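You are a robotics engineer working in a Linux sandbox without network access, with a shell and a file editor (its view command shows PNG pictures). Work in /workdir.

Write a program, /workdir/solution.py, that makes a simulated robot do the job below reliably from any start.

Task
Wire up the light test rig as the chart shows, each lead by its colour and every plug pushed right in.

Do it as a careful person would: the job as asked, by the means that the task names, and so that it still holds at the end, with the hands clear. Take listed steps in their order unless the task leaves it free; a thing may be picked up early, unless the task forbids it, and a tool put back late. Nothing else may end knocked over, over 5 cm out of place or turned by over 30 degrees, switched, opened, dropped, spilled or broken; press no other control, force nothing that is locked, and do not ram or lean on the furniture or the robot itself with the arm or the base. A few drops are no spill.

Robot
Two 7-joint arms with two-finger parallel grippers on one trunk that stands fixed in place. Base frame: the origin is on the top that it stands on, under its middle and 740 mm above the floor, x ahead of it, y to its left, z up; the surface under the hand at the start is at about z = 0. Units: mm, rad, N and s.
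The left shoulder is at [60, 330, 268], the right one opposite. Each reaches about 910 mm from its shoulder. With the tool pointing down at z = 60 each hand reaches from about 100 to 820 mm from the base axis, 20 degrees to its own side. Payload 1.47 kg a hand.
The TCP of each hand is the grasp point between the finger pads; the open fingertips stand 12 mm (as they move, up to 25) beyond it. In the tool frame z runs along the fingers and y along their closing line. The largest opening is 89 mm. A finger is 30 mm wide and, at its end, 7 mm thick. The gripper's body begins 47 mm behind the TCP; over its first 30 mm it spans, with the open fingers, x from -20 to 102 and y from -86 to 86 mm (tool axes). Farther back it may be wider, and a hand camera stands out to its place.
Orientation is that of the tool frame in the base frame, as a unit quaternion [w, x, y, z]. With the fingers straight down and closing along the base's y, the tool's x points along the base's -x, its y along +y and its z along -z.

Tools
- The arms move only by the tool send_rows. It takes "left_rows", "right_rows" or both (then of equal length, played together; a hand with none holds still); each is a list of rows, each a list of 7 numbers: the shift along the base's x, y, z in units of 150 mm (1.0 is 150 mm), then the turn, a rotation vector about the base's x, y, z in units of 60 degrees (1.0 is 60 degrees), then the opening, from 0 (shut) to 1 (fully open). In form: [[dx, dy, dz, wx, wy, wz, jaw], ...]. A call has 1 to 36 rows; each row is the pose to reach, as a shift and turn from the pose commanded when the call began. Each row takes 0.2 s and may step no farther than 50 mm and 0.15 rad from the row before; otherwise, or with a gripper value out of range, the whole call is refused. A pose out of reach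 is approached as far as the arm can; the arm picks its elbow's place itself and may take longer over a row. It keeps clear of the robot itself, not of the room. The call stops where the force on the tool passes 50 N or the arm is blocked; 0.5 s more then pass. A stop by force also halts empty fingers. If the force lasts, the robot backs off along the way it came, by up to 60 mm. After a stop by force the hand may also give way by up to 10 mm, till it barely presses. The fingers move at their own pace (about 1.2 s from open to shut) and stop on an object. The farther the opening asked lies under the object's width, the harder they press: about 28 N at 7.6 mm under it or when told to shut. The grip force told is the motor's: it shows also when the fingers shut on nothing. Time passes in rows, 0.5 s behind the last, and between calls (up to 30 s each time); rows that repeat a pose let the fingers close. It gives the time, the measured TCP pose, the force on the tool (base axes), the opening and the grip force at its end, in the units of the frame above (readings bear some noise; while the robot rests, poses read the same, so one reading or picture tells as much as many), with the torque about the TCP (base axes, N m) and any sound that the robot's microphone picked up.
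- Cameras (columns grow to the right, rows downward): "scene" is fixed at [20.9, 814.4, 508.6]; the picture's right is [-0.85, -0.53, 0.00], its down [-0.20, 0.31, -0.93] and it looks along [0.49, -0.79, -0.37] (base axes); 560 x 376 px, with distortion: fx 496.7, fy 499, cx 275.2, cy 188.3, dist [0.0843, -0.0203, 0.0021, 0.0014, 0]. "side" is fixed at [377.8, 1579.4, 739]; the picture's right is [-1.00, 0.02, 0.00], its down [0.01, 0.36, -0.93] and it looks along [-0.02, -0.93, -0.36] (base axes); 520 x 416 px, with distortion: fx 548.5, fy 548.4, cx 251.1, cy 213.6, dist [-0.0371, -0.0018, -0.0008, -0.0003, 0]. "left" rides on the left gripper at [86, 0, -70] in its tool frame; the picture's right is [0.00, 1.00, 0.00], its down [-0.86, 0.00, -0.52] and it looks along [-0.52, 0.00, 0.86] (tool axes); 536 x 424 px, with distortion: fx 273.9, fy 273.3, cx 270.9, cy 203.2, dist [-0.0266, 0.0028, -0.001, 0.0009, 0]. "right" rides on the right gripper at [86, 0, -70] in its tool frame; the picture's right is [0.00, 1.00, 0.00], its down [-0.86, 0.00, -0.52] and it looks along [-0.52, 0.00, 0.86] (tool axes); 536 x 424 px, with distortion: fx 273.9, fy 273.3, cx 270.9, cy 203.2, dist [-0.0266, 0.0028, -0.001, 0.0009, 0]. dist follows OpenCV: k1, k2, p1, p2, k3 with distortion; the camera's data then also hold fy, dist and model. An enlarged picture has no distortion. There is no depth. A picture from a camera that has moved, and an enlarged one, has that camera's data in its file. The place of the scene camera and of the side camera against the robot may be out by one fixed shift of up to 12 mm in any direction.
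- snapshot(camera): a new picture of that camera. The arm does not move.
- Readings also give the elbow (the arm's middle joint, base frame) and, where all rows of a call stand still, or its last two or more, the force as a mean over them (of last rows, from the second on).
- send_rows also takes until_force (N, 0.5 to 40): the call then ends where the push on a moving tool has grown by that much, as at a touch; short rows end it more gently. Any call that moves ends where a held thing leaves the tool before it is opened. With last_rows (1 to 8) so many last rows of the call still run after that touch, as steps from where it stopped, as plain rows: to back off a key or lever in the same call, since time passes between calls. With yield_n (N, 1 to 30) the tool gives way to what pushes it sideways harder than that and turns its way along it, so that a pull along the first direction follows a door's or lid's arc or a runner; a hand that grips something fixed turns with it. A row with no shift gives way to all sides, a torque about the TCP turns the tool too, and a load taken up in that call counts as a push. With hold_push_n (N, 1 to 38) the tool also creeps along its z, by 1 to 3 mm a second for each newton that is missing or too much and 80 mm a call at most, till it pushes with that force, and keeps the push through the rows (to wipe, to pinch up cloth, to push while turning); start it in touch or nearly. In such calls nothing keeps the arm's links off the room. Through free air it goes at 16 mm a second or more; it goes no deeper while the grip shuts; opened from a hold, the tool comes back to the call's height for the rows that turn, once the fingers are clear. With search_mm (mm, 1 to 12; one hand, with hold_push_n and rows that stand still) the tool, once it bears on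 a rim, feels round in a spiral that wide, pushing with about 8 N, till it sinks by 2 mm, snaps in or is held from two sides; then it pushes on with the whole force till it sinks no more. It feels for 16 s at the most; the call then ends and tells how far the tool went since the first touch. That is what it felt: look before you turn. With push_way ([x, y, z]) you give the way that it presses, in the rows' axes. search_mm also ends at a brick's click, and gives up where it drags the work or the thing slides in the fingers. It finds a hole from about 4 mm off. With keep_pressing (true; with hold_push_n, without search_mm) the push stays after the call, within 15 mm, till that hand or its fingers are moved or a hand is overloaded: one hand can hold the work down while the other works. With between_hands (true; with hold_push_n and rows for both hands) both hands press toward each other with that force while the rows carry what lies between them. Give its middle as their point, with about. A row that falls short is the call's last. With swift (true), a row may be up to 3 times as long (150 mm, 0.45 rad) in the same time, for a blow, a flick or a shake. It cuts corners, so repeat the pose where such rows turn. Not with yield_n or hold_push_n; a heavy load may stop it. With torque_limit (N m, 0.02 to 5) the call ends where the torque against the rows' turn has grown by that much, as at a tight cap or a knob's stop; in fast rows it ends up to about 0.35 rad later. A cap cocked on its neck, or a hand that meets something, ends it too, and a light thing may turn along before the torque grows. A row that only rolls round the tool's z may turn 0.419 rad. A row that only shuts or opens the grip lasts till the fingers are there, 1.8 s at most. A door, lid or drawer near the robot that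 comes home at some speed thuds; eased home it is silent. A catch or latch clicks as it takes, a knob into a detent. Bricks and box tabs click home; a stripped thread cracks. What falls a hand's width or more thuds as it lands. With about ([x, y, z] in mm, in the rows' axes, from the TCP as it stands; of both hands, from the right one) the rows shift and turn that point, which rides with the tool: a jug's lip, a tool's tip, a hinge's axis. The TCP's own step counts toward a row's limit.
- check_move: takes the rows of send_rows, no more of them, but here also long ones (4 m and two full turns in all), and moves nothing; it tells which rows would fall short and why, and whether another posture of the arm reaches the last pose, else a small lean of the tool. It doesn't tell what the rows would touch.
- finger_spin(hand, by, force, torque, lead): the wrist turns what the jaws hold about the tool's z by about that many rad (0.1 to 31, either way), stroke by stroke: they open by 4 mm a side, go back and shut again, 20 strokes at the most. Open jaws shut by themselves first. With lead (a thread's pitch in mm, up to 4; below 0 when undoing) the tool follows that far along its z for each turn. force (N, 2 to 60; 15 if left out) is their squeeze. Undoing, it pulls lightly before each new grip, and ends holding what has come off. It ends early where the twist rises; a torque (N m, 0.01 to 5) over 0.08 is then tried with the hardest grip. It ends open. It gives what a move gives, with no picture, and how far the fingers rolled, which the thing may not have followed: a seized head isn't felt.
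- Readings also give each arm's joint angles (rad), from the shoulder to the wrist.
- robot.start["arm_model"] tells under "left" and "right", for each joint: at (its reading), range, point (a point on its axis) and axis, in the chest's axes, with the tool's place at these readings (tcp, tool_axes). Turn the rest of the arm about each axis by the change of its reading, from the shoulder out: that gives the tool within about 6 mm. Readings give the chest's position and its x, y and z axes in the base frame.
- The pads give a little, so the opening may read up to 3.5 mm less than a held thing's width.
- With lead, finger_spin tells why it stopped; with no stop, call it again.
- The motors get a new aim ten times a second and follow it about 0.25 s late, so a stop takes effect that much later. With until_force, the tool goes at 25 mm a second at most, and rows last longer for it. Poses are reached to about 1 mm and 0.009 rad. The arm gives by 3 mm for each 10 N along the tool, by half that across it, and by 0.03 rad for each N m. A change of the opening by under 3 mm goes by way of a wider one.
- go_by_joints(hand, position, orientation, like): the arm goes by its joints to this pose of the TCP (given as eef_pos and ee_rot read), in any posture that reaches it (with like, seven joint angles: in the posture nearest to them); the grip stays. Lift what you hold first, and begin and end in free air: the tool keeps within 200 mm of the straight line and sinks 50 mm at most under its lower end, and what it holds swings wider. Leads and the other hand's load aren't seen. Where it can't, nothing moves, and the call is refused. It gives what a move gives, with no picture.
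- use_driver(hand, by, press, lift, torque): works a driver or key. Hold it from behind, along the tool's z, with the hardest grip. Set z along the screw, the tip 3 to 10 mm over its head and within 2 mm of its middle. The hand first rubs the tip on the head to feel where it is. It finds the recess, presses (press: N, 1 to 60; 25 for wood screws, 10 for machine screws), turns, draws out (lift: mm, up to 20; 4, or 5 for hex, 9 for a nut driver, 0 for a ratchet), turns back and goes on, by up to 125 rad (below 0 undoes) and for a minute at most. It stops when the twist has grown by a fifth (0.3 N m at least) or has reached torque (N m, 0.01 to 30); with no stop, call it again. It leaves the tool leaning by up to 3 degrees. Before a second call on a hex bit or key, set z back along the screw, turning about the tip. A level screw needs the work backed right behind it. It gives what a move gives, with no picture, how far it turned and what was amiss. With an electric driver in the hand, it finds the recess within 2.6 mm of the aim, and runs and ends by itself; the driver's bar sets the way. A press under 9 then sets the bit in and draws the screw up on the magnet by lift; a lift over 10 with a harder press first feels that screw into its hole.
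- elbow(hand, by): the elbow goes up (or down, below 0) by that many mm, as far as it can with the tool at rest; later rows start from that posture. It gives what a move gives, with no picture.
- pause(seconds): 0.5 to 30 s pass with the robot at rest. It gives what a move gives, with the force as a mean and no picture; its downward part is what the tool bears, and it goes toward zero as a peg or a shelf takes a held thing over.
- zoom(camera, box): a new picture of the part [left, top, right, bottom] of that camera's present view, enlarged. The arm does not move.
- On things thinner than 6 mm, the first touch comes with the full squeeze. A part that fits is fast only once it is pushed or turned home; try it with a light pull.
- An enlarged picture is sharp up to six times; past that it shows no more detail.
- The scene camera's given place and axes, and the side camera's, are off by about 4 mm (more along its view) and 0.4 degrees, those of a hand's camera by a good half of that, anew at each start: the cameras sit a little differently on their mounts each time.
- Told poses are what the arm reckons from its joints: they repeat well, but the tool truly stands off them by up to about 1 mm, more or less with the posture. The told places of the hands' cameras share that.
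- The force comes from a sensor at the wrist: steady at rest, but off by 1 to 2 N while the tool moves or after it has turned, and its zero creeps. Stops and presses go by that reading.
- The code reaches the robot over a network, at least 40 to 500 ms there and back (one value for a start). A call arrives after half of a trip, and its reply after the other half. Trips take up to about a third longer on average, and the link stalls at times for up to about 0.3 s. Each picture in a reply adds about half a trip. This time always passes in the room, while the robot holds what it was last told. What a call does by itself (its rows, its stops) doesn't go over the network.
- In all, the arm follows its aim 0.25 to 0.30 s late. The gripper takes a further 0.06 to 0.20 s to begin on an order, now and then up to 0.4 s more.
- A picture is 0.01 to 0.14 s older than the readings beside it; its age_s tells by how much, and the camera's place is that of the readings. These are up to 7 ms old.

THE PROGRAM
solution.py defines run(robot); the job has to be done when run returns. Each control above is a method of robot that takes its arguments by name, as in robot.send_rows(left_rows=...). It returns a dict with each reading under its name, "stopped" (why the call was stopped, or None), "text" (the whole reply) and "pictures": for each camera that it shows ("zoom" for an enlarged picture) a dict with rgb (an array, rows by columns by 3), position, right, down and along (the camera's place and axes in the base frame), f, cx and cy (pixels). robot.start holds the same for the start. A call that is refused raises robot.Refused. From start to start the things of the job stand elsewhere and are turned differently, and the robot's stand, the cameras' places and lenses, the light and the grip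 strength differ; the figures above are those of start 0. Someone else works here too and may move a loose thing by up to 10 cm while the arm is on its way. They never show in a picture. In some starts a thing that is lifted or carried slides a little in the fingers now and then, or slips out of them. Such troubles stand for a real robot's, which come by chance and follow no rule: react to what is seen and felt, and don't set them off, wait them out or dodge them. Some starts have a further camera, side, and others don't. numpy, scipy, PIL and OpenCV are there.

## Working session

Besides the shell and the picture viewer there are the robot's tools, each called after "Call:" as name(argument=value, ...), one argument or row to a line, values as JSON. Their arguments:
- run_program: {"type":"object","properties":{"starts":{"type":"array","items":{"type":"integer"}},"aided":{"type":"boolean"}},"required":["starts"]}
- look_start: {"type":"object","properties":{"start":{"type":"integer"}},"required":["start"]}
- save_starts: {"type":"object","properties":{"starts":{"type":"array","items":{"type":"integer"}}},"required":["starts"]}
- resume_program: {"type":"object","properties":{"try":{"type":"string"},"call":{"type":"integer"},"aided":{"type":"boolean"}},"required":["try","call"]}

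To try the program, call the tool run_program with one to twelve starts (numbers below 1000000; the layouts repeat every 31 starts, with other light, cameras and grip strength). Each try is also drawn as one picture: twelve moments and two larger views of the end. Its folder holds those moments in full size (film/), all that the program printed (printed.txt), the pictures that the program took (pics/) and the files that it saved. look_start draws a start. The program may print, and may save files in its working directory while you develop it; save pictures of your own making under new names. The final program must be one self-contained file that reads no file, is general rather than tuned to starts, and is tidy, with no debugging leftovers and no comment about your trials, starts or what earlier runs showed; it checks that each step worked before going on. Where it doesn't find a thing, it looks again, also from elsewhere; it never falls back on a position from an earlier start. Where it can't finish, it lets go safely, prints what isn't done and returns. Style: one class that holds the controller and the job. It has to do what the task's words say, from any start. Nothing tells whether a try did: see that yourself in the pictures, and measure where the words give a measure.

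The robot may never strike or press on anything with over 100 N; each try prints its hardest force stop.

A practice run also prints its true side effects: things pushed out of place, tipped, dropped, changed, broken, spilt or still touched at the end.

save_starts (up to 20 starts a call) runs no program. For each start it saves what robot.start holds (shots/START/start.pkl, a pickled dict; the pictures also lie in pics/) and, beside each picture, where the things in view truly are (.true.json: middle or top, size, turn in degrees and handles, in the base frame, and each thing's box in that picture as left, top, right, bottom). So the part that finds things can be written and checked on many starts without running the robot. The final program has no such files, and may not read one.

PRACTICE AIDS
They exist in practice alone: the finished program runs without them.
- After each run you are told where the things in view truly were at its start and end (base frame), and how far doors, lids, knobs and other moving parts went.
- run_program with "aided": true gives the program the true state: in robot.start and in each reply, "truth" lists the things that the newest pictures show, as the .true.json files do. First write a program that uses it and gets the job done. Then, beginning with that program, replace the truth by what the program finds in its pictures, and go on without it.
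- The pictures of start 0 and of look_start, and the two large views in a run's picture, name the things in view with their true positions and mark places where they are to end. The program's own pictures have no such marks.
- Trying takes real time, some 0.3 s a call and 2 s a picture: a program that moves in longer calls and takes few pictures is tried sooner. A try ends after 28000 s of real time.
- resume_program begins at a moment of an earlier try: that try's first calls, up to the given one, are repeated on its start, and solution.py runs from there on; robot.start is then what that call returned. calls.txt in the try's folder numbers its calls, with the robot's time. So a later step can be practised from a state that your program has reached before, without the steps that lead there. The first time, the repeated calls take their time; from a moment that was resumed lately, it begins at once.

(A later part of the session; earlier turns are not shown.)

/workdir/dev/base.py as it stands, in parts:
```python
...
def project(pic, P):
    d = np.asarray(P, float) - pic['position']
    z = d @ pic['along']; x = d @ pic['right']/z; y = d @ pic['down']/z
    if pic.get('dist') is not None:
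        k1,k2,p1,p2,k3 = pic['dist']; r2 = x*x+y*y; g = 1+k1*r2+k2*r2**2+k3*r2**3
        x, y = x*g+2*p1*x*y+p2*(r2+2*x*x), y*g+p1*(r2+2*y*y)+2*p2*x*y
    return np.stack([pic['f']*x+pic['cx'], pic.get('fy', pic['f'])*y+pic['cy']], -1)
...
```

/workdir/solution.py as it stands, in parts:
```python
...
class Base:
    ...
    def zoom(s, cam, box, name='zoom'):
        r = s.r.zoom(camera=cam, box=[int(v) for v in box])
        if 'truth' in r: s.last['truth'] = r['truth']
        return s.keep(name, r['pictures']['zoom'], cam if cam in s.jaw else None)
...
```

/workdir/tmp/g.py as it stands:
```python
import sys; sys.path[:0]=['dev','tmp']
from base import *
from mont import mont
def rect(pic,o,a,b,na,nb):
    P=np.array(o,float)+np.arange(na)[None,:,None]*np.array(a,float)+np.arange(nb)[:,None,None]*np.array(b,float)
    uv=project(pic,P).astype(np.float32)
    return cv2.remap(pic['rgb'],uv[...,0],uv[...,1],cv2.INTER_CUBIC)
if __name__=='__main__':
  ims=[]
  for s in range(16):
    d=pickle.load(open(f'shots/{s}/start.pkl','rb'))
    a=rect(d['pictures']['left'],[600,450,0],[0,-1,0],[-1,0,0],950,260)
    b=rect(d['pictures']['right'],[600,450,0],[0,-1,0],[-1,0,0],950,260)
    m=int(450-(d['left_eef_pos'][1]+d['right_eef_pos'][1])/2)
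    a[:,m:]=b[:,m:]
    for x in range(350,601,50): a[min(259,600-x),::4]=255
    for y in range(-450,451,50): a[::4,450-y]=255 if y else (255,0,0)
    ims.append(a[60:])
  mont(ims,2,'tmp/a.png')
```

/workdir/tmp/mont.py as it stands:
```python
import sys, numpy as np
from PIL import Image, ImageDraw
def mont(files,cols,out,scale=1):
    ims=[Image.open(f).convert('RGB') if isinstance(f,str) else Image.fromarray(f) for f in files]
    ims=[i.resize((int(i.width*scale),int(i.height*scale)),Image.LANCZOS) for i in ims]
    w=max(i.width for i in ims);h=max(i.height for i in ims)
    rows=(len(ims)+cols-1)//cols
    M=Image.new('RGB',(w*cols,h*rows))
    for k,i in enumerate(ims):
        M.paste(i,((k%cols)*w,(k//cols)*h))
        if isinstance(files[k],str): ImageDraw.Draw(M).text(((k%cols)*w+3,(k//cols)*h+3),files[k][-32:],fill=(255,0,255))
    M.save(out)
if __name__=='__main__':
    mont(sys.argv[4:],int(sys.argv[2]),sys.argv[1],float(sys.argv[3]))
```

View /workdir/tmp/a.png

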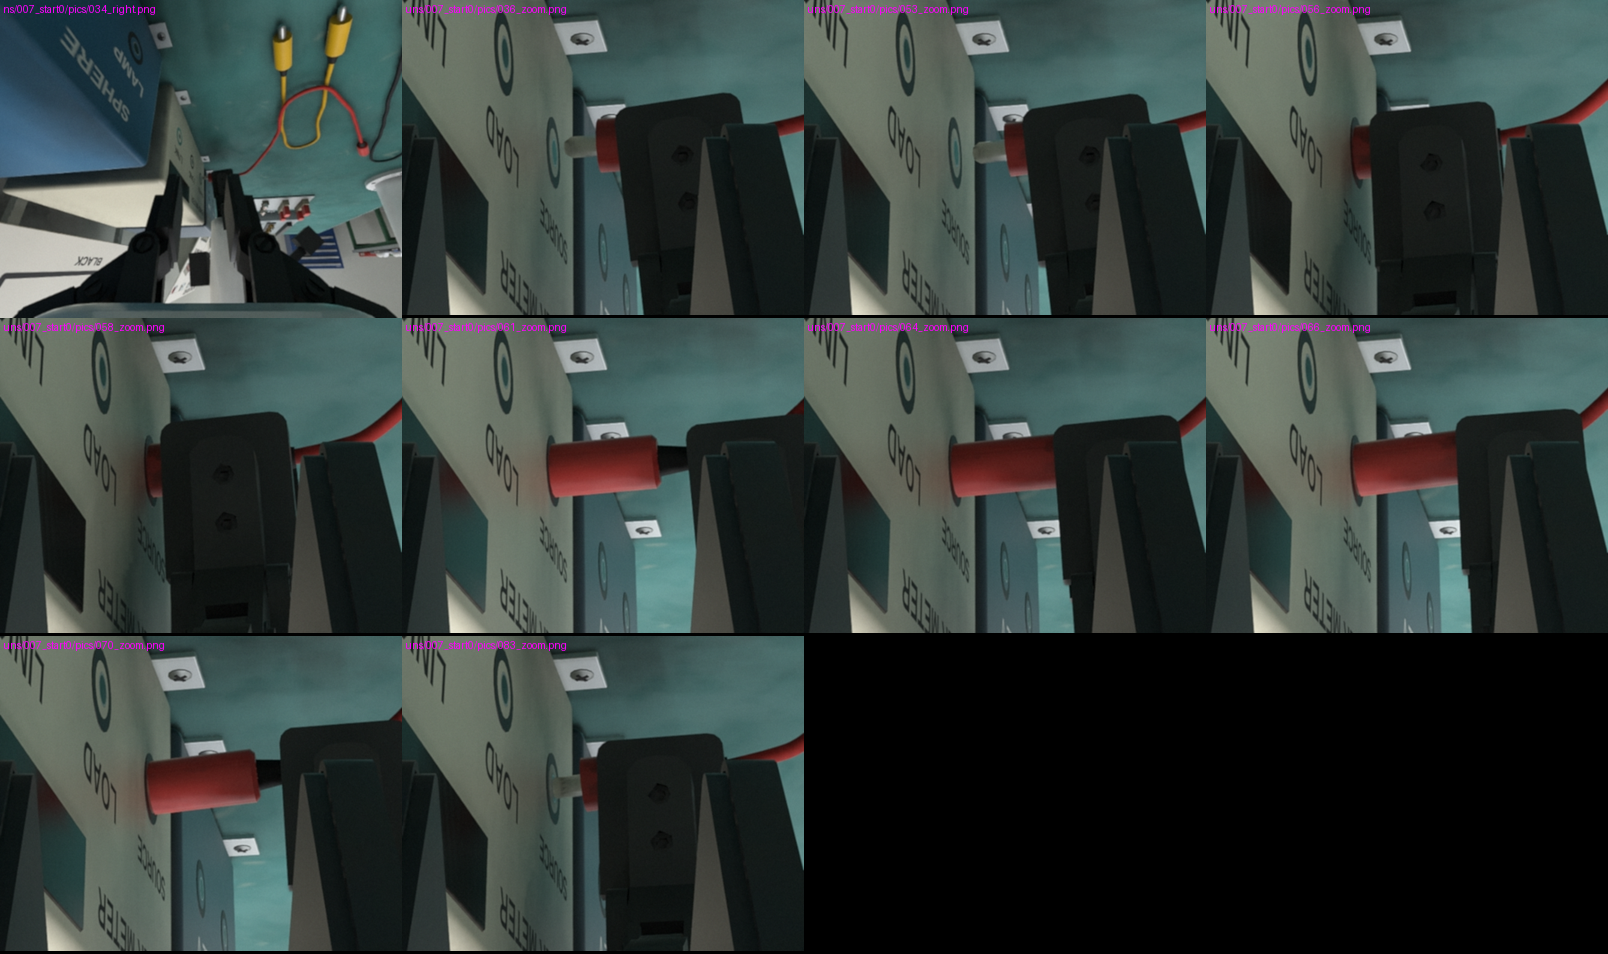

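```bash
cd /workdir; df -h . | tail -1
cat > tmp/c.py <<'E'
import sys,glob,json; sys.path[:0]=['dev','tmp']
from g import *
np.set_printoptions(precision=2,suppress=True,linewidth=220)
for s in range(16):
    d=pickle.load(open(f'shots/{s}/start.pkl','rb'))
    for c in ('left','right'):
        p=d['pictures'][c]; a=p['rgb'].astype(float)
        f=lambda v: np.array([np.log((v[0]+4)/(v[1]+4)),np.log((v[2]+4)/(v[1]+4))])
        t=np.median(a[5:70,120:400].reshape(-1,3),0); o=f'{s:2d}{c[0]} tab {t} {f(t)} fing {a[290:310,140:150].mean((0,1)).round()}'; seen=set()
        for th in json.load(open(f'shots/{s}/pics/000_{c}.true.json'))['things']:
            if th['name'].endswith(' plug') and 'link' not in th['name'] and th['name'] not in seen:
                u,v=project(p,th['centre']).round().astype(int)
                if 3<v<420 and 3<u<532: m=a[v-1:v+2,u-2:u+3].mean((0,1)); o+=f" {th['name'][:3]} {f(m)} {m[1]/t[1]:.2f}"; seen.add(th['name'])
        if s%2==0 or c=='left': print(o)
E
python3 tmp/c.py
```

```text
/dev/vda        252G  1.5G   80G   2% /
 0l tab [60. 97. 94.] [-0.46 -0.03] fing [40. 41. 39.] red [ 1.11 -0.08] 0.51 yel [ 0.22 -1.34] 1.49 blu [-0.55  0.6 ] 0.73 bla [-0.02  0.03] 0.51
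 0r tab [ 67. 103.  99.] [-0.41 -0.04] fing [39. 42. 41.] red [ 0.89 -0.04] 0.78 yel [ 0.21 -0.96] 1.79 blu [-0.38  0.53] 0.99 bla [-0.02  0.03] 0.81
 1l tab [ 61. 109. 107.] [-0.55 -0.02] fing [41. 46. 45.] red [ 0.99 -0.06] 0.51 yel [ 0.12 -1.08] 1.33 blu [-0.58  0.58] 0.81 bla [-0.15  0.02] 0.44
 2l tab [59. 94. 85.] [-0.44 -0.1 ] fing [43. 42. 38.] yel [ 0.24 -1.08] 1.60 blu [-0.45  0.54] 0.83 bla [-0.02 -0.03] 0.38
 2r tab [56. 88. 82.] [-0.43 -0.07] fing [28. 29. 26.] yel [ 0.24 -1.02] 1.81 blu [-0.31  0.46] 1.11
 3l tab [59. 95. 88.] [-0.45 -0.07] fing [42. 42. 38.] yel [ 0.22 -1.22] 1.36 blu [-0.55  0.58] 0.71 bla [-0.04 -0.02] 0.42
 4l tab [38. 68. 66.] [-0.54 -0.03] fing [22. 23. 22.] red [ 1.07 -0.05] 0.54 yel [ 0.18 -1.  ] 1.61 blu [-0.63  0.64] 0.79 bla [-0.06  0.04] 0.52
 4r tab [52. 86. 82.] [-0.47 -0.05] fing [25. 28. 27.] red [ 0.87 -0.03] 0.78 yel [ 0.2 -1.1] 1.60 blu [-0.37  0.5 ] 1.05
 5l tab [ 68. 108. 100.] [-0.44 -0.07] fing [44. 44. 40.] yel [ 0.23 -1.25] 1.21 blu [-0.56  0.49] 0.61
 6l tab [55. 89. 84.] [-0.46 -0.06] fing [36. 36. 33.] yel [ 0.23 -1.09] 1.66 blu [-0.53  0.6 ] 0.84
 6r tab [59. 97. 93.] [-0.47 -0.04] fing [36. 38. 36.] blu [-0.33  0.48] 1.15
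 7l tab [ 67. 108. 104.] [-0.46 -0.04] fing [41. 42. 40.] red [ 1.02 -0.08] 0.47 yel [ 0.21 -1.  ] 1.52 blu [-0.54  0.52] 0.63 bla [-0.15 -0.01] 0.45
 8l tab [ 72. 112. 105.] [-0.42 -0.06] fing [50. 48. 44.] yel [ 0.24 -0.95] 1.53 blu [-0.49  0.57] 0.85
 8r tab [ 65. 102.  96.] [-0.43 -0.06] fing [31. 32. 30.] blu [-0.42  0.53] 0.96
 9l tab [54. 90. 86.] [-0.48 -0.04] fing [36. 37. 35.] yel [ 0.22 -1.23] 1.50 blu [-0.57  0.6 ] 0.70 bla [-0.04  0.01] 0.48
10l tab [57. 92. 85.] [-0.45 -0.08] fing [37. 38. 35.] yel [ 0.23 -1.53] 1.40 blu [-0.53  0.58] 0.92
10r tab [61. 93. 87.] [-0.4  -0.06] fing [40. 41. 37.] red [ 1.04 -0.11] 0.69 yel [ 0.24 -1.12] 1.65 blu [-0.34  0.47] 1.13 bla [ 0.02 -0.02] 0.77
11l tab [ 72. 117. 110.] [-0.47 -0.06] fing [45. 46. 43.] yel [ 0.22 -1.11] 1.58 blu [-0.56  0.6 ] 0.71
12l tab [ 73. 115. 106.] [-0.44 -0.08] fing [51. 50. 46.] red [ 1.02 -0.1 ] 0.62 yel [ 0.23 -1.08] 1.57 blu [-0.51  0.57] 0.81
12r tab [59. 92. 84.] [-0.42 -0.09] fing [32. 32. 30.] red [ 0.88 -0.07] 0.80 yel [ 0.24 -1.11] 1.45 blu [-0.39  0.52] 0.87
13l tab [ 63. 101.  93.] [-0.45 -0.08] fing [47. 46. 42.] yel [ 0.23 -1.29] 1.52 blu [-0.62  0.58] 0.62 bla [-0.02 -0.01] 0.44
14l tab [ 68. 106.  98.] [-0.42 -0.08] fing [48. 46. 42.] yel [ 0.26 -1.32] 1.53 blu [-0.51  0.58] 0.75 bla [ 0.01 -0.02] 0.55
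14r tab [56. 88. 82.] [-0.43 -0.07] fing [32. 32. 30.] yel [ 0.25 -1.13] 1.53 blu [-0.47  0.56] 0.79 bla [ 0.01 -0.04] 0.39
15l tab [ 64. 102.  96.] [-0.44 -0.06] fing [42. 42. 39.] yel [ 0.23 -1.37] 1.54
```

```bash
cd /workdir; cat > dev/p1.py <<'E'
"""Wire up the light test rig as its chart shows.

The hands look down on the bench to find the row of instruments, read the chart and locate the
sockets. Each plug is then pinched by its barrel, lined up by the hand's camera and pushed in
until it snaps and sits flush. A plug that cannot be pinched where it lies is first laid in the clear.

A pose is [x, y, z, yaw, tilt, roll] (mm, degrees) of the grip point between the fingertips. Yaw is
where a held plug points, tilt swings the fingers toward its pin, roll turns the hand about its axis.
"""
import itertools
from types import SimpleNamespace as Item

import cv2
import numpy as np
from scipy import ndimage
from scipy.spatial.transform import Rotation

HANDS = ("left", "right")
DOWN = np.diag([-1.0, 1.0, -1.0])
UP = np.array([0.0, 0.0, 1.0])
PARK = {"left": (300, 240, 550, 14, -12, 0), "right": (300, -240, 550, -14, -12, 0)}

# Gripper, in mm.
FULL_OPEN = 88.8
GRIP_DEPTH = 19.5
TILT = 6.0

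# The rig's dimensions, in mm; depths count from the instruments' front faces.
BOX_HEIGHT = 104.0
SPHERE_SOCKET, SPHERE_DEPTH, SPHERE_HEIGHT, SPHERE_RADIUS = 6, 143.0, 255.0, 130.0
CHART_DEPTH = 140.0
WALL_BEYOND_LAST_SOCKET = 240.0

# Colours as (log red/green, log blue/green).
TINTS = {"table": (-0.45, -0.06), "red": (1.0, -0.07), "yellow": (0.22, -1.15), "blue": (-0.48, 0.55),
         "black": (-0.03, 0.0)}


class WiringJob:
    """The arms' controller, the vision and the job itself."""

    class Setback(Exception):
        """A step did not work out; the job looks again and carries on from what it sees."""

    def __init__(self, robot):
        self.robot = robot
        self.state = robot.start
        self.aim = {hand: self.tool(hand) for hand in HANDS}
        self.opening = {hand: FULL_OPEN for hand in HANDS}
        self.arms = {hand: self.arm_model(robot.start, hand) for hand in HANDS}
        self.face = None
        self.sockets = []
        self.lens_shift = {hand: np.zeros(3) for hand in HANDS}

    # ------------------------------------------------------------------ poses and kinematics

    @staticmethod
    def heading(yaw):
        return np.array([np.cos(np.radians(yaw)), np.sin(np.radians(yaw)), 0.0])

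    @staticmethod
    def wrap(angle):
        return (angle + 180.0) % 360.0 - 180.0

    @staticmethod
    def shifted(pose, shift):
        return np.r_[pose[:3] + shift, pose[3:]]

    @staticmethod
    def frame(pose):
        """The TCP and the tool's axes at a pose."""
        axes = Rotation.from_euler("ZXY", [pose[3], pose[5], -pose[4]], degrees=True).as_matrix() @ DOWN
        return pose[:3] - GRIP_DEPTH * axes[:, 2], axes

    @staticmethod
    def pose_of(tcp, axes):
        yaw, roll, pitch = Rotation.from_matrix(axes @ DOWN).as_euler("ZXY", degrees=True)
        return np.r_[tcp + GRIP_DEPTH * axes[:, 2], yaw, -pitch, roll]

    def tool(self, hand):
        """The measured TCP and tool axes."""
        axes = Rotation.from_quat(np.roll(self.state[hand + "_ee_rot"], -1)).as_matrix()
        return np.array(self.state[hand + "_eef_pos"], float), axes

    def pose(self, hand):
        return self.pose_of(*self.tool(hand))

    def joints(self, hand):
        return np.array(self.state[hand + "_joint angles"], float)

    @staticmethod
    def arm_model(start, hand):
        model, chest = start["arm_model"][hand], np.array(start["chest position"])
        axis = np.array(model["axis"], float)
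        return Item(at=np.array(model["at"]), limits=np.array(model["range"]).T,
                    point=np.array(model["point"]) + chest, axis=axis / np.linalg.norm(axis, axis=1)[:, None],
                    tcp=np.array(model["tcp"]) + chest, tool_axes=np.array(model["tool_axes"]).T)

    def forward(self, hand, joints):
        """The TCP, the tool's axes, and a point and the axis of each joint."""
        arm = self.arms[hand]
        turn, shift = np.eye(3), np.zeros(3)
        points, axes = np.empty((7, 3)), np.empty((7, 3))
        for k, spin in enumerate(arm.axis * (joints - arm.at)[:, None]):
            points[k], axes[k] = turn @ arm.point[k] + shift, turn @ arm.axis[k]
            turn = turn @ cv2.Rodrigues(spin)[0]
            shift = points[k] - turn @ arm.point[k]
        return turn @ arm.tcp + shift, turn @ arm.tool_axes, points, axes

    def inverse(self, hand, joints, pose):
        """The joints that reach a nearby pose with the least motion, as the arm does; None if none do."""
        goal, goal_axes = self.frame(pose)
        low, high = self.arms[hand].limits
        for _ in range(8):
            tcp, tool_axes, points, axes = self.forward(hand, joints)
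            error = np.r_[(goal - tcp) / 1000, cv2.Rodrigues(goal_axes @ tool_axes.T)[0].ravel()]
            if np.abs(error).max() < 1e-3:
                return joints
            jacobian = np.vstack([np.cross(axes, tcp - points).T / 1000, axes.T])
            step = jacobian.T @ np.linalg.solve(jacobian @ jacobian.T + 1e-4 * np.eye(6), error)
            joints = np.clip(joints + step, low, high)
        return None

    # ------------------------------------------------------------------ keeping clear of the room

    @staticmethod
    def hand_balls(opening):
        """Balls (x, y, z, radius) in the tool frame that cover the hand above its fingertips."""
        half = [(x, opening / 2 + 9.5, z, 3) for x in (-12.5, 12.5) for z in (11, -15)]
        half += [(0, 43 + 0.43 * opening, -42 - 0.2 * opening, 10), (-18, 38, -59, 13), (18, 38, -59, 13),
                 (0, 18, -84, 36), (0, 12, -125, 38), (0, 0, -175, 42), (0, 42, -162, 12),
                 (-52, 15, -86, 5), (-52, 15, -114, 5), (93, 0, -82, 22)]
        return np.vstack([half, np.multiply(half, [1, -1, 1, 1])])

    def balls(self, hand, joints, opening):
        """Balls in the base frame that cover the hand and the wrist, and those that cover the arm."""
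        tcp, tool_axes, points, axes = self.forward(hand, joints)
        near = self.hand_balls(opening)
        near[:, :3] = tcp + near[:, :3] @ tool_axes.T
        near = np.vstack([near, np.r_[tcp - 240 * tool_axes[:, 2], 54], np.r_[points[5], 75]])
        elbow, forearm = points[3], points[3] - 75 * axes[3]
        centres = [points[2], elbow, forearm, (2 * forearm + points[5]) / 3, (elbow + 2 * points[5]) / 3]
        return near, np.c_[centres, np.full(len(centres), 62.0)]

    def depth(self, points):
        """How far points lie behind the instruments' front faces."""
        return (points - self.face.point) @ self.face.inward

    def room_gap(self, balls):
        """The least gap between the balls and the mast, the instruments, the chart and the wall."""
        centres, (x, y, z, radius) = balls[:, :3], balls.T

        def outside(*sides):
            return np.linalg.norm(np.maximum(sides, 0), axis=0) + np.minimum(np.max(sides, axis=0), 0)

        gaps = [outside(np.hypot(x, y) - 54, z - 65), outside(abs(x) - 82, abs(y) - 26, z - 130),
                outside(x - 35 + 0.2 * z, abs(y) - 25)]
        if self.face is not None:
            depth, beside = self.depth(centres), np.zeros(len(balls))
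            if self.sockets:
                beside = (centres - self.sockets[SPHERE_SOCKET].point) @ self.face.along
                gaps.append((centres - self.sockets[-1].point) @ self.face.along + WALL_BEYOND_LAST_SOCKET)
            gaps += [outside(-depth, z - BOX_HEIGHT), CHART_DEPTH - depth,
                     np.linalg.norm([depth - SPHERE_DEPTH, beside, z - SPHERE_HEIGHT], axis=0) - SPHERE_RADIUS]
        return np.min(np.min(gaps, axis=0) - radius)

    def gap(self, hand, joints, opening, other):
        """The least gap between this arm and the room, the arms' columns and the other arm's balls."""
        near, arm = self.balls(hand, joints, opening)
        both = np.vstack([near, arm])
        columns = np.array([self.arms[h].point[0][:2] for h in HANDS])
        to_columns = np.linalg.norm(near[:, None, :2] - columns, axis=2).min(axis=1)
        to_columns = np.hypot(to_columns, np.maximum(near[:, 2] - 280, 0)) - 62 - near[:, 3]
        to_other = np.linalg.norm(both[:, None, :3] - other[:, :3], axis=2) - both[:, 3:] - other[:, 3]
        return min(self.room_gap(both), to_columns.min(), to_other.min())

    def other_balls(self, hand):
        other = HANDS[1 - HANDS.index(hand)]
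        return np.vstack(self.balls(other, self.joints(other), self.opening[other]))

    @staticmethod
    def steps(start, waypoints, pace=44.0):
        """Poses one row apart along straight legs; the steps shorten near the table."""
        poses = [np.asarray(start, float)]
        for goal in waypoints:
            begin, leg = poses[-1], goal - poses[-1]
            shares = np.linspace(0, 1, 41)
            stride = np.minimum(pace, 12 + 0.35 * np.maximum(begin[2] + shares[1:] * leg[2], 0))
            rate = np.maximum(np.linalg.norm(leg[:3]) / stride, (np.linalg.norm(leg[3:]) + 0.4 * abs(leg[4])) / 8.0)
            rows = np.r_[0, np.cumsum(rate + 1e-6) / 40]
            marks = np.linspace(0, rows[-1], int(np.ceil(rows[-1])) + 1)[1:]
            poses += [begin + share * leg for share in np.interp(marks, rows, shares)]
        return poses[1:]

    def rehearse(self, hand, start, joints, waypoints, opening):
        """Play a path through the arm's model. Gives its cost and end, or None if it is not safe."""
        other, (low, high) = self.other_balls(hand), self.arms[hand].limits
        gaps, cost = [self.gap(hand, joints, opening, other)], 0.0
        least_room = min(0.06, np.minimum(joints - low, high - joints).min() - 0.01)
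        for pose in self.steps(start, waypoints):
            reached = self.inverse(hand, joints, pose)
            if reached is None:
                return None
            room, swing = np.minimum(reached - low, high - reached).min(), np.abs(reached - joints).max()
            gaps.append(self.gap(hand, reached, opening, other))
            if room < least_room or swing > 0.7 or gaps[-1] < min(3.0, gaps[0] - 1):
                return None
            cost += 1 + 10 * max(swing - 0.25, 0) + 10 * max(0.2 - room, 0) + 0.2 * max(20 - gaps[-1], 0)
            joints = reached
        if min(gaps) < min(12.0, gaps[0] - 2, gaps[-1] - 2):
            return None
        return Item(waypoints=list(waypoints), end=waypoints[-1], joints=joints, cost=cost)

    def route(self, hand, goals, opening, after=None, lead_in=(), allowed=None):
        """The cheapest safe path through lead_in and on through goals, turning either way round between
        the two. It begins where the hand is, or where the route `after` ends. None if there is none."""
        start, joints = (self.pose(hand), self.joints(hand)) if after is None else (after.end, after.joints)
        goals = [np.asarray(goal, float) for goal in goals]
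        begin = lead_in[-1] if len(lead_in) else start
        turn = self.wrap(goals[0][3] - begin[3])
        turns = [turn, turn - np.copysign(360, turn)]
        height = max((begin[2] + goals[0][2]) / 2, 150)
        middle = (begin[:2] + goals[0][:2]) / 2
        outward = middle - self.arms[hand].point[0][:2]
        detours = [None, middle + 90 * outward / np.linalg.norm(outward), middle - [70, 0], np.array([260.0, 0.0])]
        for detour in detours:
            for turn in turns:
                ahead = [goal + np.eye(6)[3] * (begin[3] + turn - goals[0][3]) for goal in goals]
                via = [] if detour is None else [np.r_[detour, height, begin[3] + turn / 2, 0, 0]]
                waypoints = [*lead_in, *via, *ahead]
                if allowed is None or all(allowed(pose) for pose in self.steps(start, waypoints)):
                    path = self.rehearse(hand, start, joints, waypoints, opening)
                    if path is not None:
                        return path
        return None

    # ------------------------------------------------------------------ moving

    def rows_to(self, hand, poses):
        tcp, axes = self.aim[hand]
        return [np.r_[(goal - tcp) / 150, Rotation.from_matrix(goal_axes @ axes.T).as_rotvec(degrees=True) / 60,
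                      self.opening[hand] / FULL_OPEN].tolist() for goal, goal_axes in map(self.frame, poses)]

    def send(self, hand, poses, **options):
        """Play poses as rows and keep track of the commanded pose. Gives why it stopped, or None."""
        for first in range(0, len(poses), 36):
            part = poses[first:first + 36]
            self.state = self.robot.send_rows(**{hand + "_rows": self.rows_to(hand, part)}, **options)
            self.aim[hand] = self.frame(part[-1])
            short = np.linalg.norm(self.tool(hand)[0] - self.aim[hand][0]) > 8
            if self.state["stopped"] or short or "hold_push_n" in options:
                self.aim[hand] = self.tool(hand)
                return self.state["stopped"] or ("the arm fell short" if short else None)
        return None

    def move(self, hand, waypoints, pace=44.0, **options):
        """Go through the waypoints; their yaw may count from any full turn."""
        start = self.pose_of(*self.aim[hand])
        start[3] += 360 * round((self.pose(hand)[3] - start[3]) / 360)
        return self.send(hand, self.steps(start, waypoints, pace), **options)

    def nudge(self, hand, pose, pace=20.0, **options):
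        """A short straight move."""
        yaw = self.pose(hand)[3]
        return self.move(hand, [np.r_[pose[:3], yaw + self.wrap(pose[3] - yaw), pose[4:]]], pace, **options)

    def follow(self, hand, path):
        if path is None:
            raise self.Setback(f"no safe way for the {hand} arm")
        stop = self.move(hand, path.waypoints)
        if stop:
            raise self.Setback(stop)

    def go(self, hand, pose):
        self.follow(hand, self.route(hand, [pose], self.opening[hand]))

    def set_opening(self, hand, opening):
        self.opening[hand] = opening
        self.send(hand, [self.pose_of(*self.aim[hand])])

    def raise_elbow(self, hand):
        """Swing the elbow up over the line from shoulder to wrist if it has drifted to one side."""
        points = self.forward(hand, self.joints(hand))[2]
        sideways = np.cross(points[5] - points[0], UP)
        if abs((points[3] - points[0]) @ sideways) > 45 * np.linalg.norm(sideways):
            self.state = self.robot.elbow(hand=hand, by=150)

E
cat > dev/hooks.py <<'E'


import json as _json, time as _time
class Spy:
    def __init__(s, robot):
        s._r = robot; s.start = robot.start; s.Refused = robot.Refused; s.n = 0; s.job = None
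        s.log = open('log.txt', 'w'); s.meta = open('meta.jsonl', 'w'); s.t0 = _time.time()
    def say(s, *a): print(*a, file=s.log, flush=True)
    def __getattr__(s, name):
        def call(**kw):
            import sys
            who = '<'.join(f.f_code.co_name for f in (sys._getframe(k) for k in (4, 3, 2)))
            r = getattr(s._r, name)(**kw); s.n += 1
            if name in ('zoom', 'snapshot'):
                p = list(r['pictures'].values())[0]; cam = kw['camera']
                cv2.imwrite(f'v{s.n:03d}.png', p['rgb'][..., ::-1])
                m = {k: (v.tolist() if isinstance(v, np.ndarray) else v) for k, v in p.items() if k != 'rgb'}
                m.update(n=s.n, cam=cam, who=who, truth=r.get('truth'), state={k: v for k, v in s.job.state.items() if k.startswith(('left_', 'right_'))})
                print(_json.dumps(m), file=s.meta, flush=True); s.say(f'#{s.n} {name} {cam} {who}')
            elif 'clock' in r:
                h = kw.get('hand') or ('left' if 'left_rows' in kw else 'right')
                ax = Rotation.from_quat(np.roll(r[h + '_ee_rot'], -1)).as_matrix()
                extra = [l[:150] for l in r['text'].split('chest axes')[1].split('\n')[1:]]
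                s.say(f"#{s.n} t={r['clock']:.1f} ({_time.time()-s.t0:.0f}) {name[:5]} {h} {who} n={len(kw.get(h+'_rows', []))} at {np.round(WiringJob.pose_of(np.array(r[h+'_eef_pos']), ax), 1).tolist()} F {r[h+'_force']} w {r[h+'_gripper_width']} g {r[h+'_grasp_force']} q {np.round(r[h+'_joint angles'],2).tolist()} {extra or ''}")
            else: s.say(f'#{s.n}', name, r['text'], [k for k in r])
            return r
        return call
E
cat dev/p1.py dev/hooks.py > solution.py; cat >> solution.py <<'E'
def run(robot):
    spy = Spy(robot); j = WiringJob(spy); spy.job = j
    e = robot.start['left_eef_pos']
    xf, y0 = {461.8:(456,-100),365.0:(456,100),334.2:(356,50),383.3:(406,-50)}[e[0]]
    for h in HANDS:
        j.raise_elbow(h); j.go(h, PARK[h])
    spy.check_move(left_rows=[[0,0,-1,0,0,0,1],[5,0,-1,0,0,0,1]]); spy.check_move(left_rows=[[0,0,-1,0,0,0,1]])
    for h in HANDS:
        spy.snapshot(camera=h); spy.zoom(camera=h, box=[150,70,390,260])
        spy.zoom(camera=h, box=[95,235,195,314]); spy.zoom(camera=h, box=[347,235,447,314])
    j.face = Item(point=np.array([xf,y0,0.]), inward=np.array([1.,0,0]), along=np.array([0,1.,0]), yaw=0)
    j.go('left', [max(xf-120,300),min(y0+217,160),400,0,45,0]); spy.snapshot(camera='left'); spy.zoom(camera='left', box=[150,70,450,307])
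    for y in (min(y0+120,130), y0-150):
        j.go('left', [xf-100,y,230,0,12,0]); spy.snapshot(camera='left')
        spy.zoom(camera='left', box=[60,80,280,254]); spy.zoom(camera='left', box=[260,80,480,254])
E
```

```text
(no output)
```

Call:
run_program(
  starts=[6,14,5,8],
  aided=true,
)

```text
start 6: the program crashed; ended at 25 s after 20 calls; force stops 0; side effects: none; picture: runs/008_start6/film.png
truly, at the start (base frame, mm): red lead middle [268.0, -383.0, 3.0]; red plug middle [248.0, -277.0, 7.0], turned -1.0 degrees; red plug middle [288.0, -278.0, 7.0], turned 0.0 degrees; yellow lead middle [339.0, 40.0, 3.0]; yellow plug middle [349.0, -67.0, 7.0], turned 16.0 degrees; yellow plug middle [387.0, -56.0, 7.0], turned -154.0 degrees; blue lead middle [387.0, -317.0, 3.0]; blue plug middle [355.0, -213.0, 7.0], turned -172.0 degrees; blue plug middle [395.0, -208.0, 7.0], turned 6.0 degrees; black lead middle [257.0, 59.0, 2.0]; black plug middle [227.0, -106.0, 7.0], turned -4.0 degrees; black plug middle [266.0, -109.0, 7.0], turned -4.0 degrees
truly, at the end (base frame, mm): red lead middle [268.0, -383.0, 3.0]; red plug middle [248.0, -277.0, 7.0], turned -1.0 degrees; red plug middle [288.0, -278.0, 7.0], turned 0.0 degrees; yellow lead middle [339.0, 40.0, 3.0]; yellow plug middle [349.0, -67.0, 7.0], turned 16.0 degrees; yellow plug middle [387.0, -56.0, 7.0], turned -154.0 degrees; blue lead middle [387.0, -317.0, 3.0]; blue plug middle [355.0, -213.0, 7.0], turned -172.0 degrees; blue plug middle [395.0, -208.0, 7.0], turned 6.0 degrees; black lead middle [257.0, 59.0, 2.0]; black plug middle [227.0, -106.0, 7.0], turned -4.0 degrees; black plug middle [266.0, -109.0, 7.0], turned -4.0 degrees; cartridge fuse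 middle [329.0, 354.0, 19.0], turned -90.0 degrees; red link plug middle [275.0, 358.0, 26.0], turned -90.0 degrees; red link plug middle [225.0, 358.0, 26.0], turned -90.0 degrees
Traceback (most recent call last):
  File "solution.py", line 328, in run
    j.go('left', [xf-100,y,230,0,12,0]); spy.snapshot(camera='left')
    ~~~~^^^^^^^^^^^^^^^^^^^^^^^^^^^^^^^
  File "solution.py", line 275, in go
    self.follow(hand, self.route(hand, [pose], self.opening[hand]))
    ~~~~~~~~~~~^^^^^^^^^^^^^^^^^^^^^^^^^^^^^^^^^^^^^^^^^^^^^^^^^^^^
  File "solution.py", line 269, in follow
    raise self.Setback(f"no safe way for the {hand} arm")
<run_path>.WiringJob.Setback: no safe way for the left arm

start 14: the program ran to its end; ended at 15 s after 24 calls; force stops 0; side effects: none; picture: runs/008_start14/film.png
truly, at the start (base frame, mm): red lead middle [126.0, -55.0, 3.0]; red plug middle [168.0, 44.0, 7.0], turned -35.0 degrees; red plug middle [201.0, 21.0, 7.0], turned -34.0 degrees; yellow lead middle [367.0, 236.0, 3.0]; yellow plug middle [360.0, 131.0, 7.0], turned 6.0 degrees; yellow plug middle [400.0, 133.0, 7.0], turned -179.0 degrees; blue lead middle [422.0, -135.0, 3.0]; blue plug middle [397.0, -37.0, 7.0], turned -159.0 degrees; blue plug middle [434.0, -23.0, 7.0], turned 21.0 degrees; black lead middle [340.0, 331.0, 3.0]; black plug middle [247.0, 188.0, 7.0], turned -27.0 degrees; black plug middle [283.0, 176.0, 7.0], turned 162.0 degrees; cartridge fuse middle [373.0, 554.0, 19.0], turned -90.0 degrees; cartridge fuse middle [328.0, 554.0, 19.0], turned -90.0 degrees; red link plug middle [275.0, 558.0, 26.0], turned -90.0 degrees; red link plug middle [225.0, 558.0, 26.0], turned -90.0 degrees
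truly, at the end (base frame, mm): red lead middle [126.0, -55.0, 3.0]; red plug middle [168.0, 44.0, 7.0], turned -35.0 degrees; red plug middle [201.0, 21.0, 7.0], turned -34.0 degrees; yellow lead middle [367.0, 236.0, 3.0]; yellow plug middle [360.0, 131.0, 7.0], turned 6.0 degrees; yellow plug middle [400.0, 133.0, 7.0], turned -179.0 degrees; blue lead middle [422.0, -135.0, 3.0]; blue plug middle [397.0, -37.0, 7.0], turned -159.0 degrees; blue plug middle [434.0, -23.0, 7.0], turned 21.0 degrees; black lead middle [340.0, 331.0, 3.0]; black plug middle [247.0, 188.0, 7.0], turned -27.0 degrees; black plug middle [283.0, 176.0, 7.0], turned 162.0 degrees

start 5: the program ran to its end; ended at 16 s after 24 calls; force stops 0; side effects: none; picture: runs/008_start5/film.png
truly, at the start (base frame, mm): red lead middle [193.0, -145.0, 3.0]; red plug middle [137.0, -53.0, 7.0], turned 20.0 degrees; red plug middle [175.0, -39.0, 7.0], turned 21.0 degrees; yellow lead middle [282.0, 194.0, 3.0]; yellow plug middle [263.0, 89.0, 7.0], turned 0.0 degrees; yellow plug middle [303.0, 89.0, 7.0], turned -170.0 degrees; blue lead middle [307.0, -106.0, 3.0]; blue plug middle [255.0, -14.0, 7.0], turned -153.0 degrees; blue plug middle [291.0, 4.0, 7.0], turned 27.0 degrees; black lead middle [211.0, 283.0, 2.0]; black plug middle [124.0, 139.0, 7.0], turned -25.0 degrees; black plug middle [160.0, 123.0, 7.0], turned -25.0 degrees
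truly, at the end (base frame, mm): red lead middle [193.0, -145.0, 3.0]; red plug middle [137.0, -53.0, 7.0], turned 20.0 degrees; red plug middle [175.0, -39.0, 7.0], turned 21.0 degrees; yellow lead middle [282.0, 194.0, 3.0]; yellow plug middle [263.0, 89.0, 7.0], turned 0.0 degrees; yellow plug middle [303.0, 89.0, 7.0], turned -170.0 degrees; blue lead middle [307.0, -106.0, 3.0]; blue plug middle [255.0, -14.0, 7.0], turned -153.0 degrees; blue plug middle [291.0, 4.0, 7.0], turned 27.0 degrees; black lead middle [211.0, 283.0, 2.0]; black plug middle [124.0, 139.0, 7.0], turned -25.0 degrees; black plug middle [160.0, 123.0, 7.0], turned -25.0 degrees

start 8: the program ran to its end; ended at 14 s after 24 calls; force stops 0; side effects: none; picture: runs/008_start8/film.png
truly, at the start (base frame, mm): red lead middle [118.0, -173.0, 3.0]; red plug middle [85.0, -71.0, 7.0], turned 6.0 degrees; red plug middle [125.0, -66.0, 7.0], turned 7.0 degrees; yellow lead middle [349.0, 230.0, 3.0]; yellow plug middle [305.0, 133.0, 7.0], turned -14.0 degrees; yellow plug middle [344.0, 123.0, 7.0], turned 176.0 degrees; blue lead middle [289.0, -258.0, 3.0]; blue plug middle [268.0, -151.0, 7.0], turned -178.0 degrees; blue plug middle [308.0, -151.0, 7.0], turned 0.0 degrees; black lead middle [220.0, 159.0, 2.0]; black plug middle [187.0, 11.0, 7.0], turned -33.0 degrees; black plug middle [221.0, -10.0, 7.0], turned -33.0 degrees; cartridge fuse middle [323.0, 404.0, 19.0], turned -90.0 degrees; cartridge fuse middle [278.0, 404.0, 19.0], turned -90.0 degrees; red link plug middle [225.0, 408.0, 26.0], turned -90.0 degrees
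truly, at the end (base frame, mm): red lead middle [118.0, -173.0, 3.0]; red plug middle [85.0, -71.0, 7.0], turned 6.0 degrees; red plug middle [125.0, -66.0, 7.0], turned 7.0 degrees; yellow lead middle [349.0, 230.0, 3.0]; yellow plug middle [305.0, 133.0, 7.0], turned -14.0 degrees; yellow plug middle [344.0, 123.0, 7.0], turned 176.0 degrees; blue lead middle [289.0, -258.0, 3.0]; blue plug middle [268.0, -151.0, 7.0], turned -178.0 degrees; blue plug middle [308.0, -151.0, 7.0], turned 0.0 degrees; black lead middle [220.0, 159.0, 2.0]; black plug middle [187.0, 11.0, 7.0], turned -33.0 degrees; black plug middle [221.0, -10.0, 7.0], turned -33.0 degrees
```

```bash
cd /workdir; ls -l --time-style=full-iso runs/*/log.txt; cat runs/008*/log.txt | grep -v zoom | cut -c1-600; tail -n 4 runs/009*/log.txt runs/01*/log.txt | grep -v zoom | cut -c1-200
```

```text
-rw-r--r-- 1 agent agent 1874 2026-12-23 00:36:19.166787134 +0000 runs/008_start14/log.txt
-rw-r--r-- 1 agent agent 1883 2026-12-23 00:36:18.172045272 +0000 runs/008_start5/log.txt
-rw-r--r-- 1 agent agent 1612 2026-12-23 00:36:20.492045357 +0000 runs/008_start6/log.txt
-rw-r--r-- 1 agent agent 1881 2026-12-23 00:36:19.180045309 +0000 runs/008_start8/log.txt
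#1 t=1.1 (1) elbow left run<raise_elbow<call n=0 at [365.1, 284.0, 324.0, -0.1, -0.0, 0.1] F [0.1, 0.1, -0.1] w 88.7 g 0.1 q [0.46, -0.59, -0.22, 2.23, -0.12, 1.5, -2.86] 
#2 t=3.0 (2) send_ left move<send<call n=6 at [300.4, 239.7, 549.2, 14.0, -11.6, 0.1] F [0.1, 0.6, -0.3] w 88.7 g 0.1 q [0.46, -0.22, -0.16, 1.18, 0.1, 2.34, -2.53] 
#3 t=5.3 (3) send_ right move<send<call n=8 at [299.8, -240.0, 550.7, -14.0, -11.8, 0.1] F [0.0, 0.0, 0.3] w 88.7 g 0.2 q [0.49, -0.22, -0.19, 1.18, 0.1, 2.35, -2.52] 
#4 check_move left hand would fall short: row 2 (row 2: the arm is stretched; short by 469.0 mm and 0.0 rad; no clear posture reaches the last pose from here) ['stopped', 'text', 'left hand would fall short', 'truth', 'pictures']
#5 check_move every row is in reach ['stopped', 'text', 'every row is in reach', 'truth', 'pictures']
#6 snapshot left <module><run<call
#10 snapshot right <module><run<call
#14 t=9.8 (14) send_ left move<send<call n=11 at [336.0, 159.3, 400.3, -0.1, 45.0, 0.0] F [0.0, -0.6, 0.3] w 88.7 g 0.0 q [0.55, -1.05, 0.24, 2.56, -0.34, 1.03, -2.33] 
#15 snapshot left <module><run<call
#17 t=11.9 (16) send_ left move<send<call n=6 at [356.2, 129.6, 230.5, 0.0, 12.2, 0.3] F [0.0, -0.1, 0.1] w 88.7 g 0.0 q [0.6, -0.55, 0.07, 2.53, -0.12, 0.99, -2.42] 
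#18 snapshot left <module><run<call
#21 t=14.1 (20) send_ left move<send<call n=5 at [356.6, -50.8, 229.9, 0.2, 12.2, 0.3] F [0.0, -0.2, 0.3] w 88.7 g 0.0 q [0.68, -0.06, 0.31, 2.09, -0.19, 1.01, -2.06] 
#22 snapshot left <module><run<call
#1 t=1.1 (1) elbow left run<raise_elbow<call n=0 at [334.2, 204.1, 332.5, -0.0, -0.0, 0.0] F [-0.2, 0.1, -0.1] w 88.8 g 0.1 q [0.62, -0.6, -0.13, 2.22, -0.08, 1.52, -2.62] 
#2 t=3.0 (2) send_ left move<send<call n=6 at [300.1, 239.7, 549.8, 13.8, -11.8, -0.3] F [0.8, -0.3, 0.6] w 88.8 g 0.0 q [0.58, -0.22, -0.25, 1.18, 0.09, 2.34, -2.5] 
#3 t=5.3 (3) send_ right move<send<call n=8 at [299.0, -240.1, 549.7, -13.9, -11.8, -0.0] F [0.1, 0.3, 0.4] w 88.8 g 0.1 q [0.56, -0.22, -0.23, 1.18, 0.09, 2.35, -2.51] 
#4 check_move left hand would fall short: row 2 (row 2: the arm is stretched; short by 468.0 mm and 0.0 rad; no clear posture reaches the last pose from here) ['stopped', 'text', 'left hand would fall short', 'truth', 'pictures']
#5 check_move every row is in reach ['stopped', 'text', 'every row is in reach', 'truth', 'pictures']
#6 snapshot left <module><run<call
#10 snapshot right <module><run<call
#14 t=9.9 (13) send_ left move<send<call n=11 at [299.6, 160.1, 400.1, -0.1, 45.0, 0.0] F [-1.9, 2.8, -2.2] w 88.8 g 0.1 q [0.68, -1.13, 0.24, 2.56, -0.37, 1.16, -2.24] 
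#15 snapshot left <module><run<call
#17 t=12.1 (16) send_ left move<send<call n=6 at [255.4, 129.7, 229.8, 0.1, 12.2, -0.0] F [-0.6, 0.8, -0.4] w 88.8 g 0.0 q [0.79, -0.84, 0.12, 2.69, -0.08, 1.15, -2.23] 
#18 snapshot left <module><run<call
#21 t=15.3 (20) send_ left move<send<call n=6 at [256.2, -100.1, 229.8, 0.1, 12.3, -0.1] F [-0.4, 1.2, -0.8] w 88.8 g 0.0 q [0.8, -0.07, 0.43, 2.08, -0.2, 1.06, -1.82] 
#22 snapshot left <module><run<call
#1 t=2.4 (2) send_ left move<send<call n=8 at [300.4, 240.1, 550.1, 13.8, -11.7, -0.3] F [0.4, 0.2, -0.4] w 88.9 g 0.2 q [0.24, -0.21, -0.01, 1.18, 0.14, 2.35, -2.58] 
#2 t=10.4 (6) send_ right move<send<call n=36 at [332.6, -275.0, 506.3, -76.8, -9.8, -0.0] F [0.0, 0.2, -0.6] w 88.9 g 0.1 q [0.13, -0.42, -0.06, 1.56, 0.16, 2.02, -1.66] 
#3 t=12.9 (8) send_ right move<send<call n=8 at [299.6, -240.0, 550.0, -14.0, -11.7, -0.0] F [0.0, 0.3, -0.3] w 88.9 g 0.0 q [0.39, -0.22, -0.11, 1.18, 0.11, 2.35, -2.54] 
#4 check_move left hand would fall short: row 2 (row 2: the arm is stretched; short by 468.0 mm and 0.0 rad; no clear posture reaches the last pose from here) ['stopped', 'text', 'left hand would fall short', 'truth', 'pictures']
#5 check_move every row is in reach ['stopped', 'text', 'every row is in reach', 'truth', 'pictures']
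#6 snapshot left <module><run<call
#10 snapshot right <module><run<call
#14 t=20.4 (20) send_ left move<send<call n=11 at [335.5, 116.9, 400.1, -0.0, 44.8, 0.3] F [-0.1, 0.0, 0.2] w 88.9 g 0.0 q [0.37, -0.99, 0.42, 2.49, -0.17, 0.99, -2.37] 
#15 snapshot left <module><run<call
#17 t=23.4 (25) send_ left move<send<call n=6 at [355.7, 19.1, 230.0, -0.2, 11.9, 0.0] F [0.0, -0.2, 0.0] w 88.9 g 0.1 q [0.33, -0.3, 0.52, 2.29, -0.01, 0.97, -2.3] 
#18 snapshot left <module><run<call
#1 t=2.2 (1) send_ left move<send<call n=8 at [300.5, 239.5, 549.5, 13.7, -11.9, -0.1] F [0.0, -0.1, -0.5] w 88.9 g 0.0 q [0.57, -0.22, -0.24, 1.18, 0.09, 2.35, -2.51] 
#2 t=3.6 (2) elbow right run<raise_elbow<call n=0 at [369.1, -279.2, 290.6, 0.1, 0.1, -0.1] F [-0.1, -0.2, -0.1] w 88.9 g 0.0 q [0.65, -0.62, -0.36, 2.32, -0.21, 1.42, -2.76] 
#3 t=5.6 (3) send_ right move<send<call n=7 at [299.5, -240.4, 549.4, -14.0, -11.7, 0.3] F [0.0, -0.1, -0.1] w 88.9 g 0.0 q [0.66, -0.23, -0.3, 1.19, 0.07, 2.34, -2.48] 
#4 check_move left hand would fall short: row 2 (row 2: the arm is stretched; short by 468.0 mm and 0.0 rad; no clear posture reaches the last pose from here) ['stopped', 'text', 'left hand would fall short', 'truth', 'pictures']
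#5 check_move every row is in reach ['stopped', 'text', 'every row is in reach', 'truth', 'pictures']
#6 snapshot left <module><run<call
#10 snapshot right <module><run<call
#14 t=9.4 (13) send_ left move<send<call n=11 at [300.0, 160.1, 399.5, -0.2, 45.0, 0.2] F [0.2, 0.3, -0.1] w 88.9 g 0.1 q [0.69, -1.12, 0.24, 2.57, -0.38, 1.16, -2.23] 
#15 snapshot left <module><run<call
#17 t=11.5 (16) send_ left move<send<call n=6 at [306.0, 69.4, 229.9, 0.1, 11.8, -0.0] F [-0.1, 0.4, 0.0] w 88.9 g 0.1 q [0.74, -0.52, 0.15, 2.5, -0.1, 1.02, -2.22] 
#18 snapshot left <module><run<call
#21 t=14.0 (21) send_ left move<send<call n=7 at [306.1, -200.4, 229.6, 0.1, 11.8, -0.0] F [0.0, 0.2, -0.6] w 88.9 g 0.0 q [0.88, 0.34, 0.4, 1.6, -0.35, 1.18, -1.76] 
#22 snapshot left <module><run<calltail: cannot open 'runs/009*/log.txt' for reading: No such file or directory
tail: cannot open 'runs/01*/log.txt' for reading: No such file or directory
```

```bash
cd /workdir; python3 tmp/mont.py tmp/a.png 4 0.8 runs/008_start14/v0{06,07,08,09,10,11,15,16}.png runs/008_start8/v0{11,12,13,15,18,19,23,24}.png 2>&1 | tail -1;  python3 tmp/mont.py tmp/a.png 4 0.8 runs/008_start14/v0{06,07,08,09,10,11,15,16}.png runs/008_start8/v0{11,12,13,15,18,19,23,24}.png
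```

```text
(no output)
```

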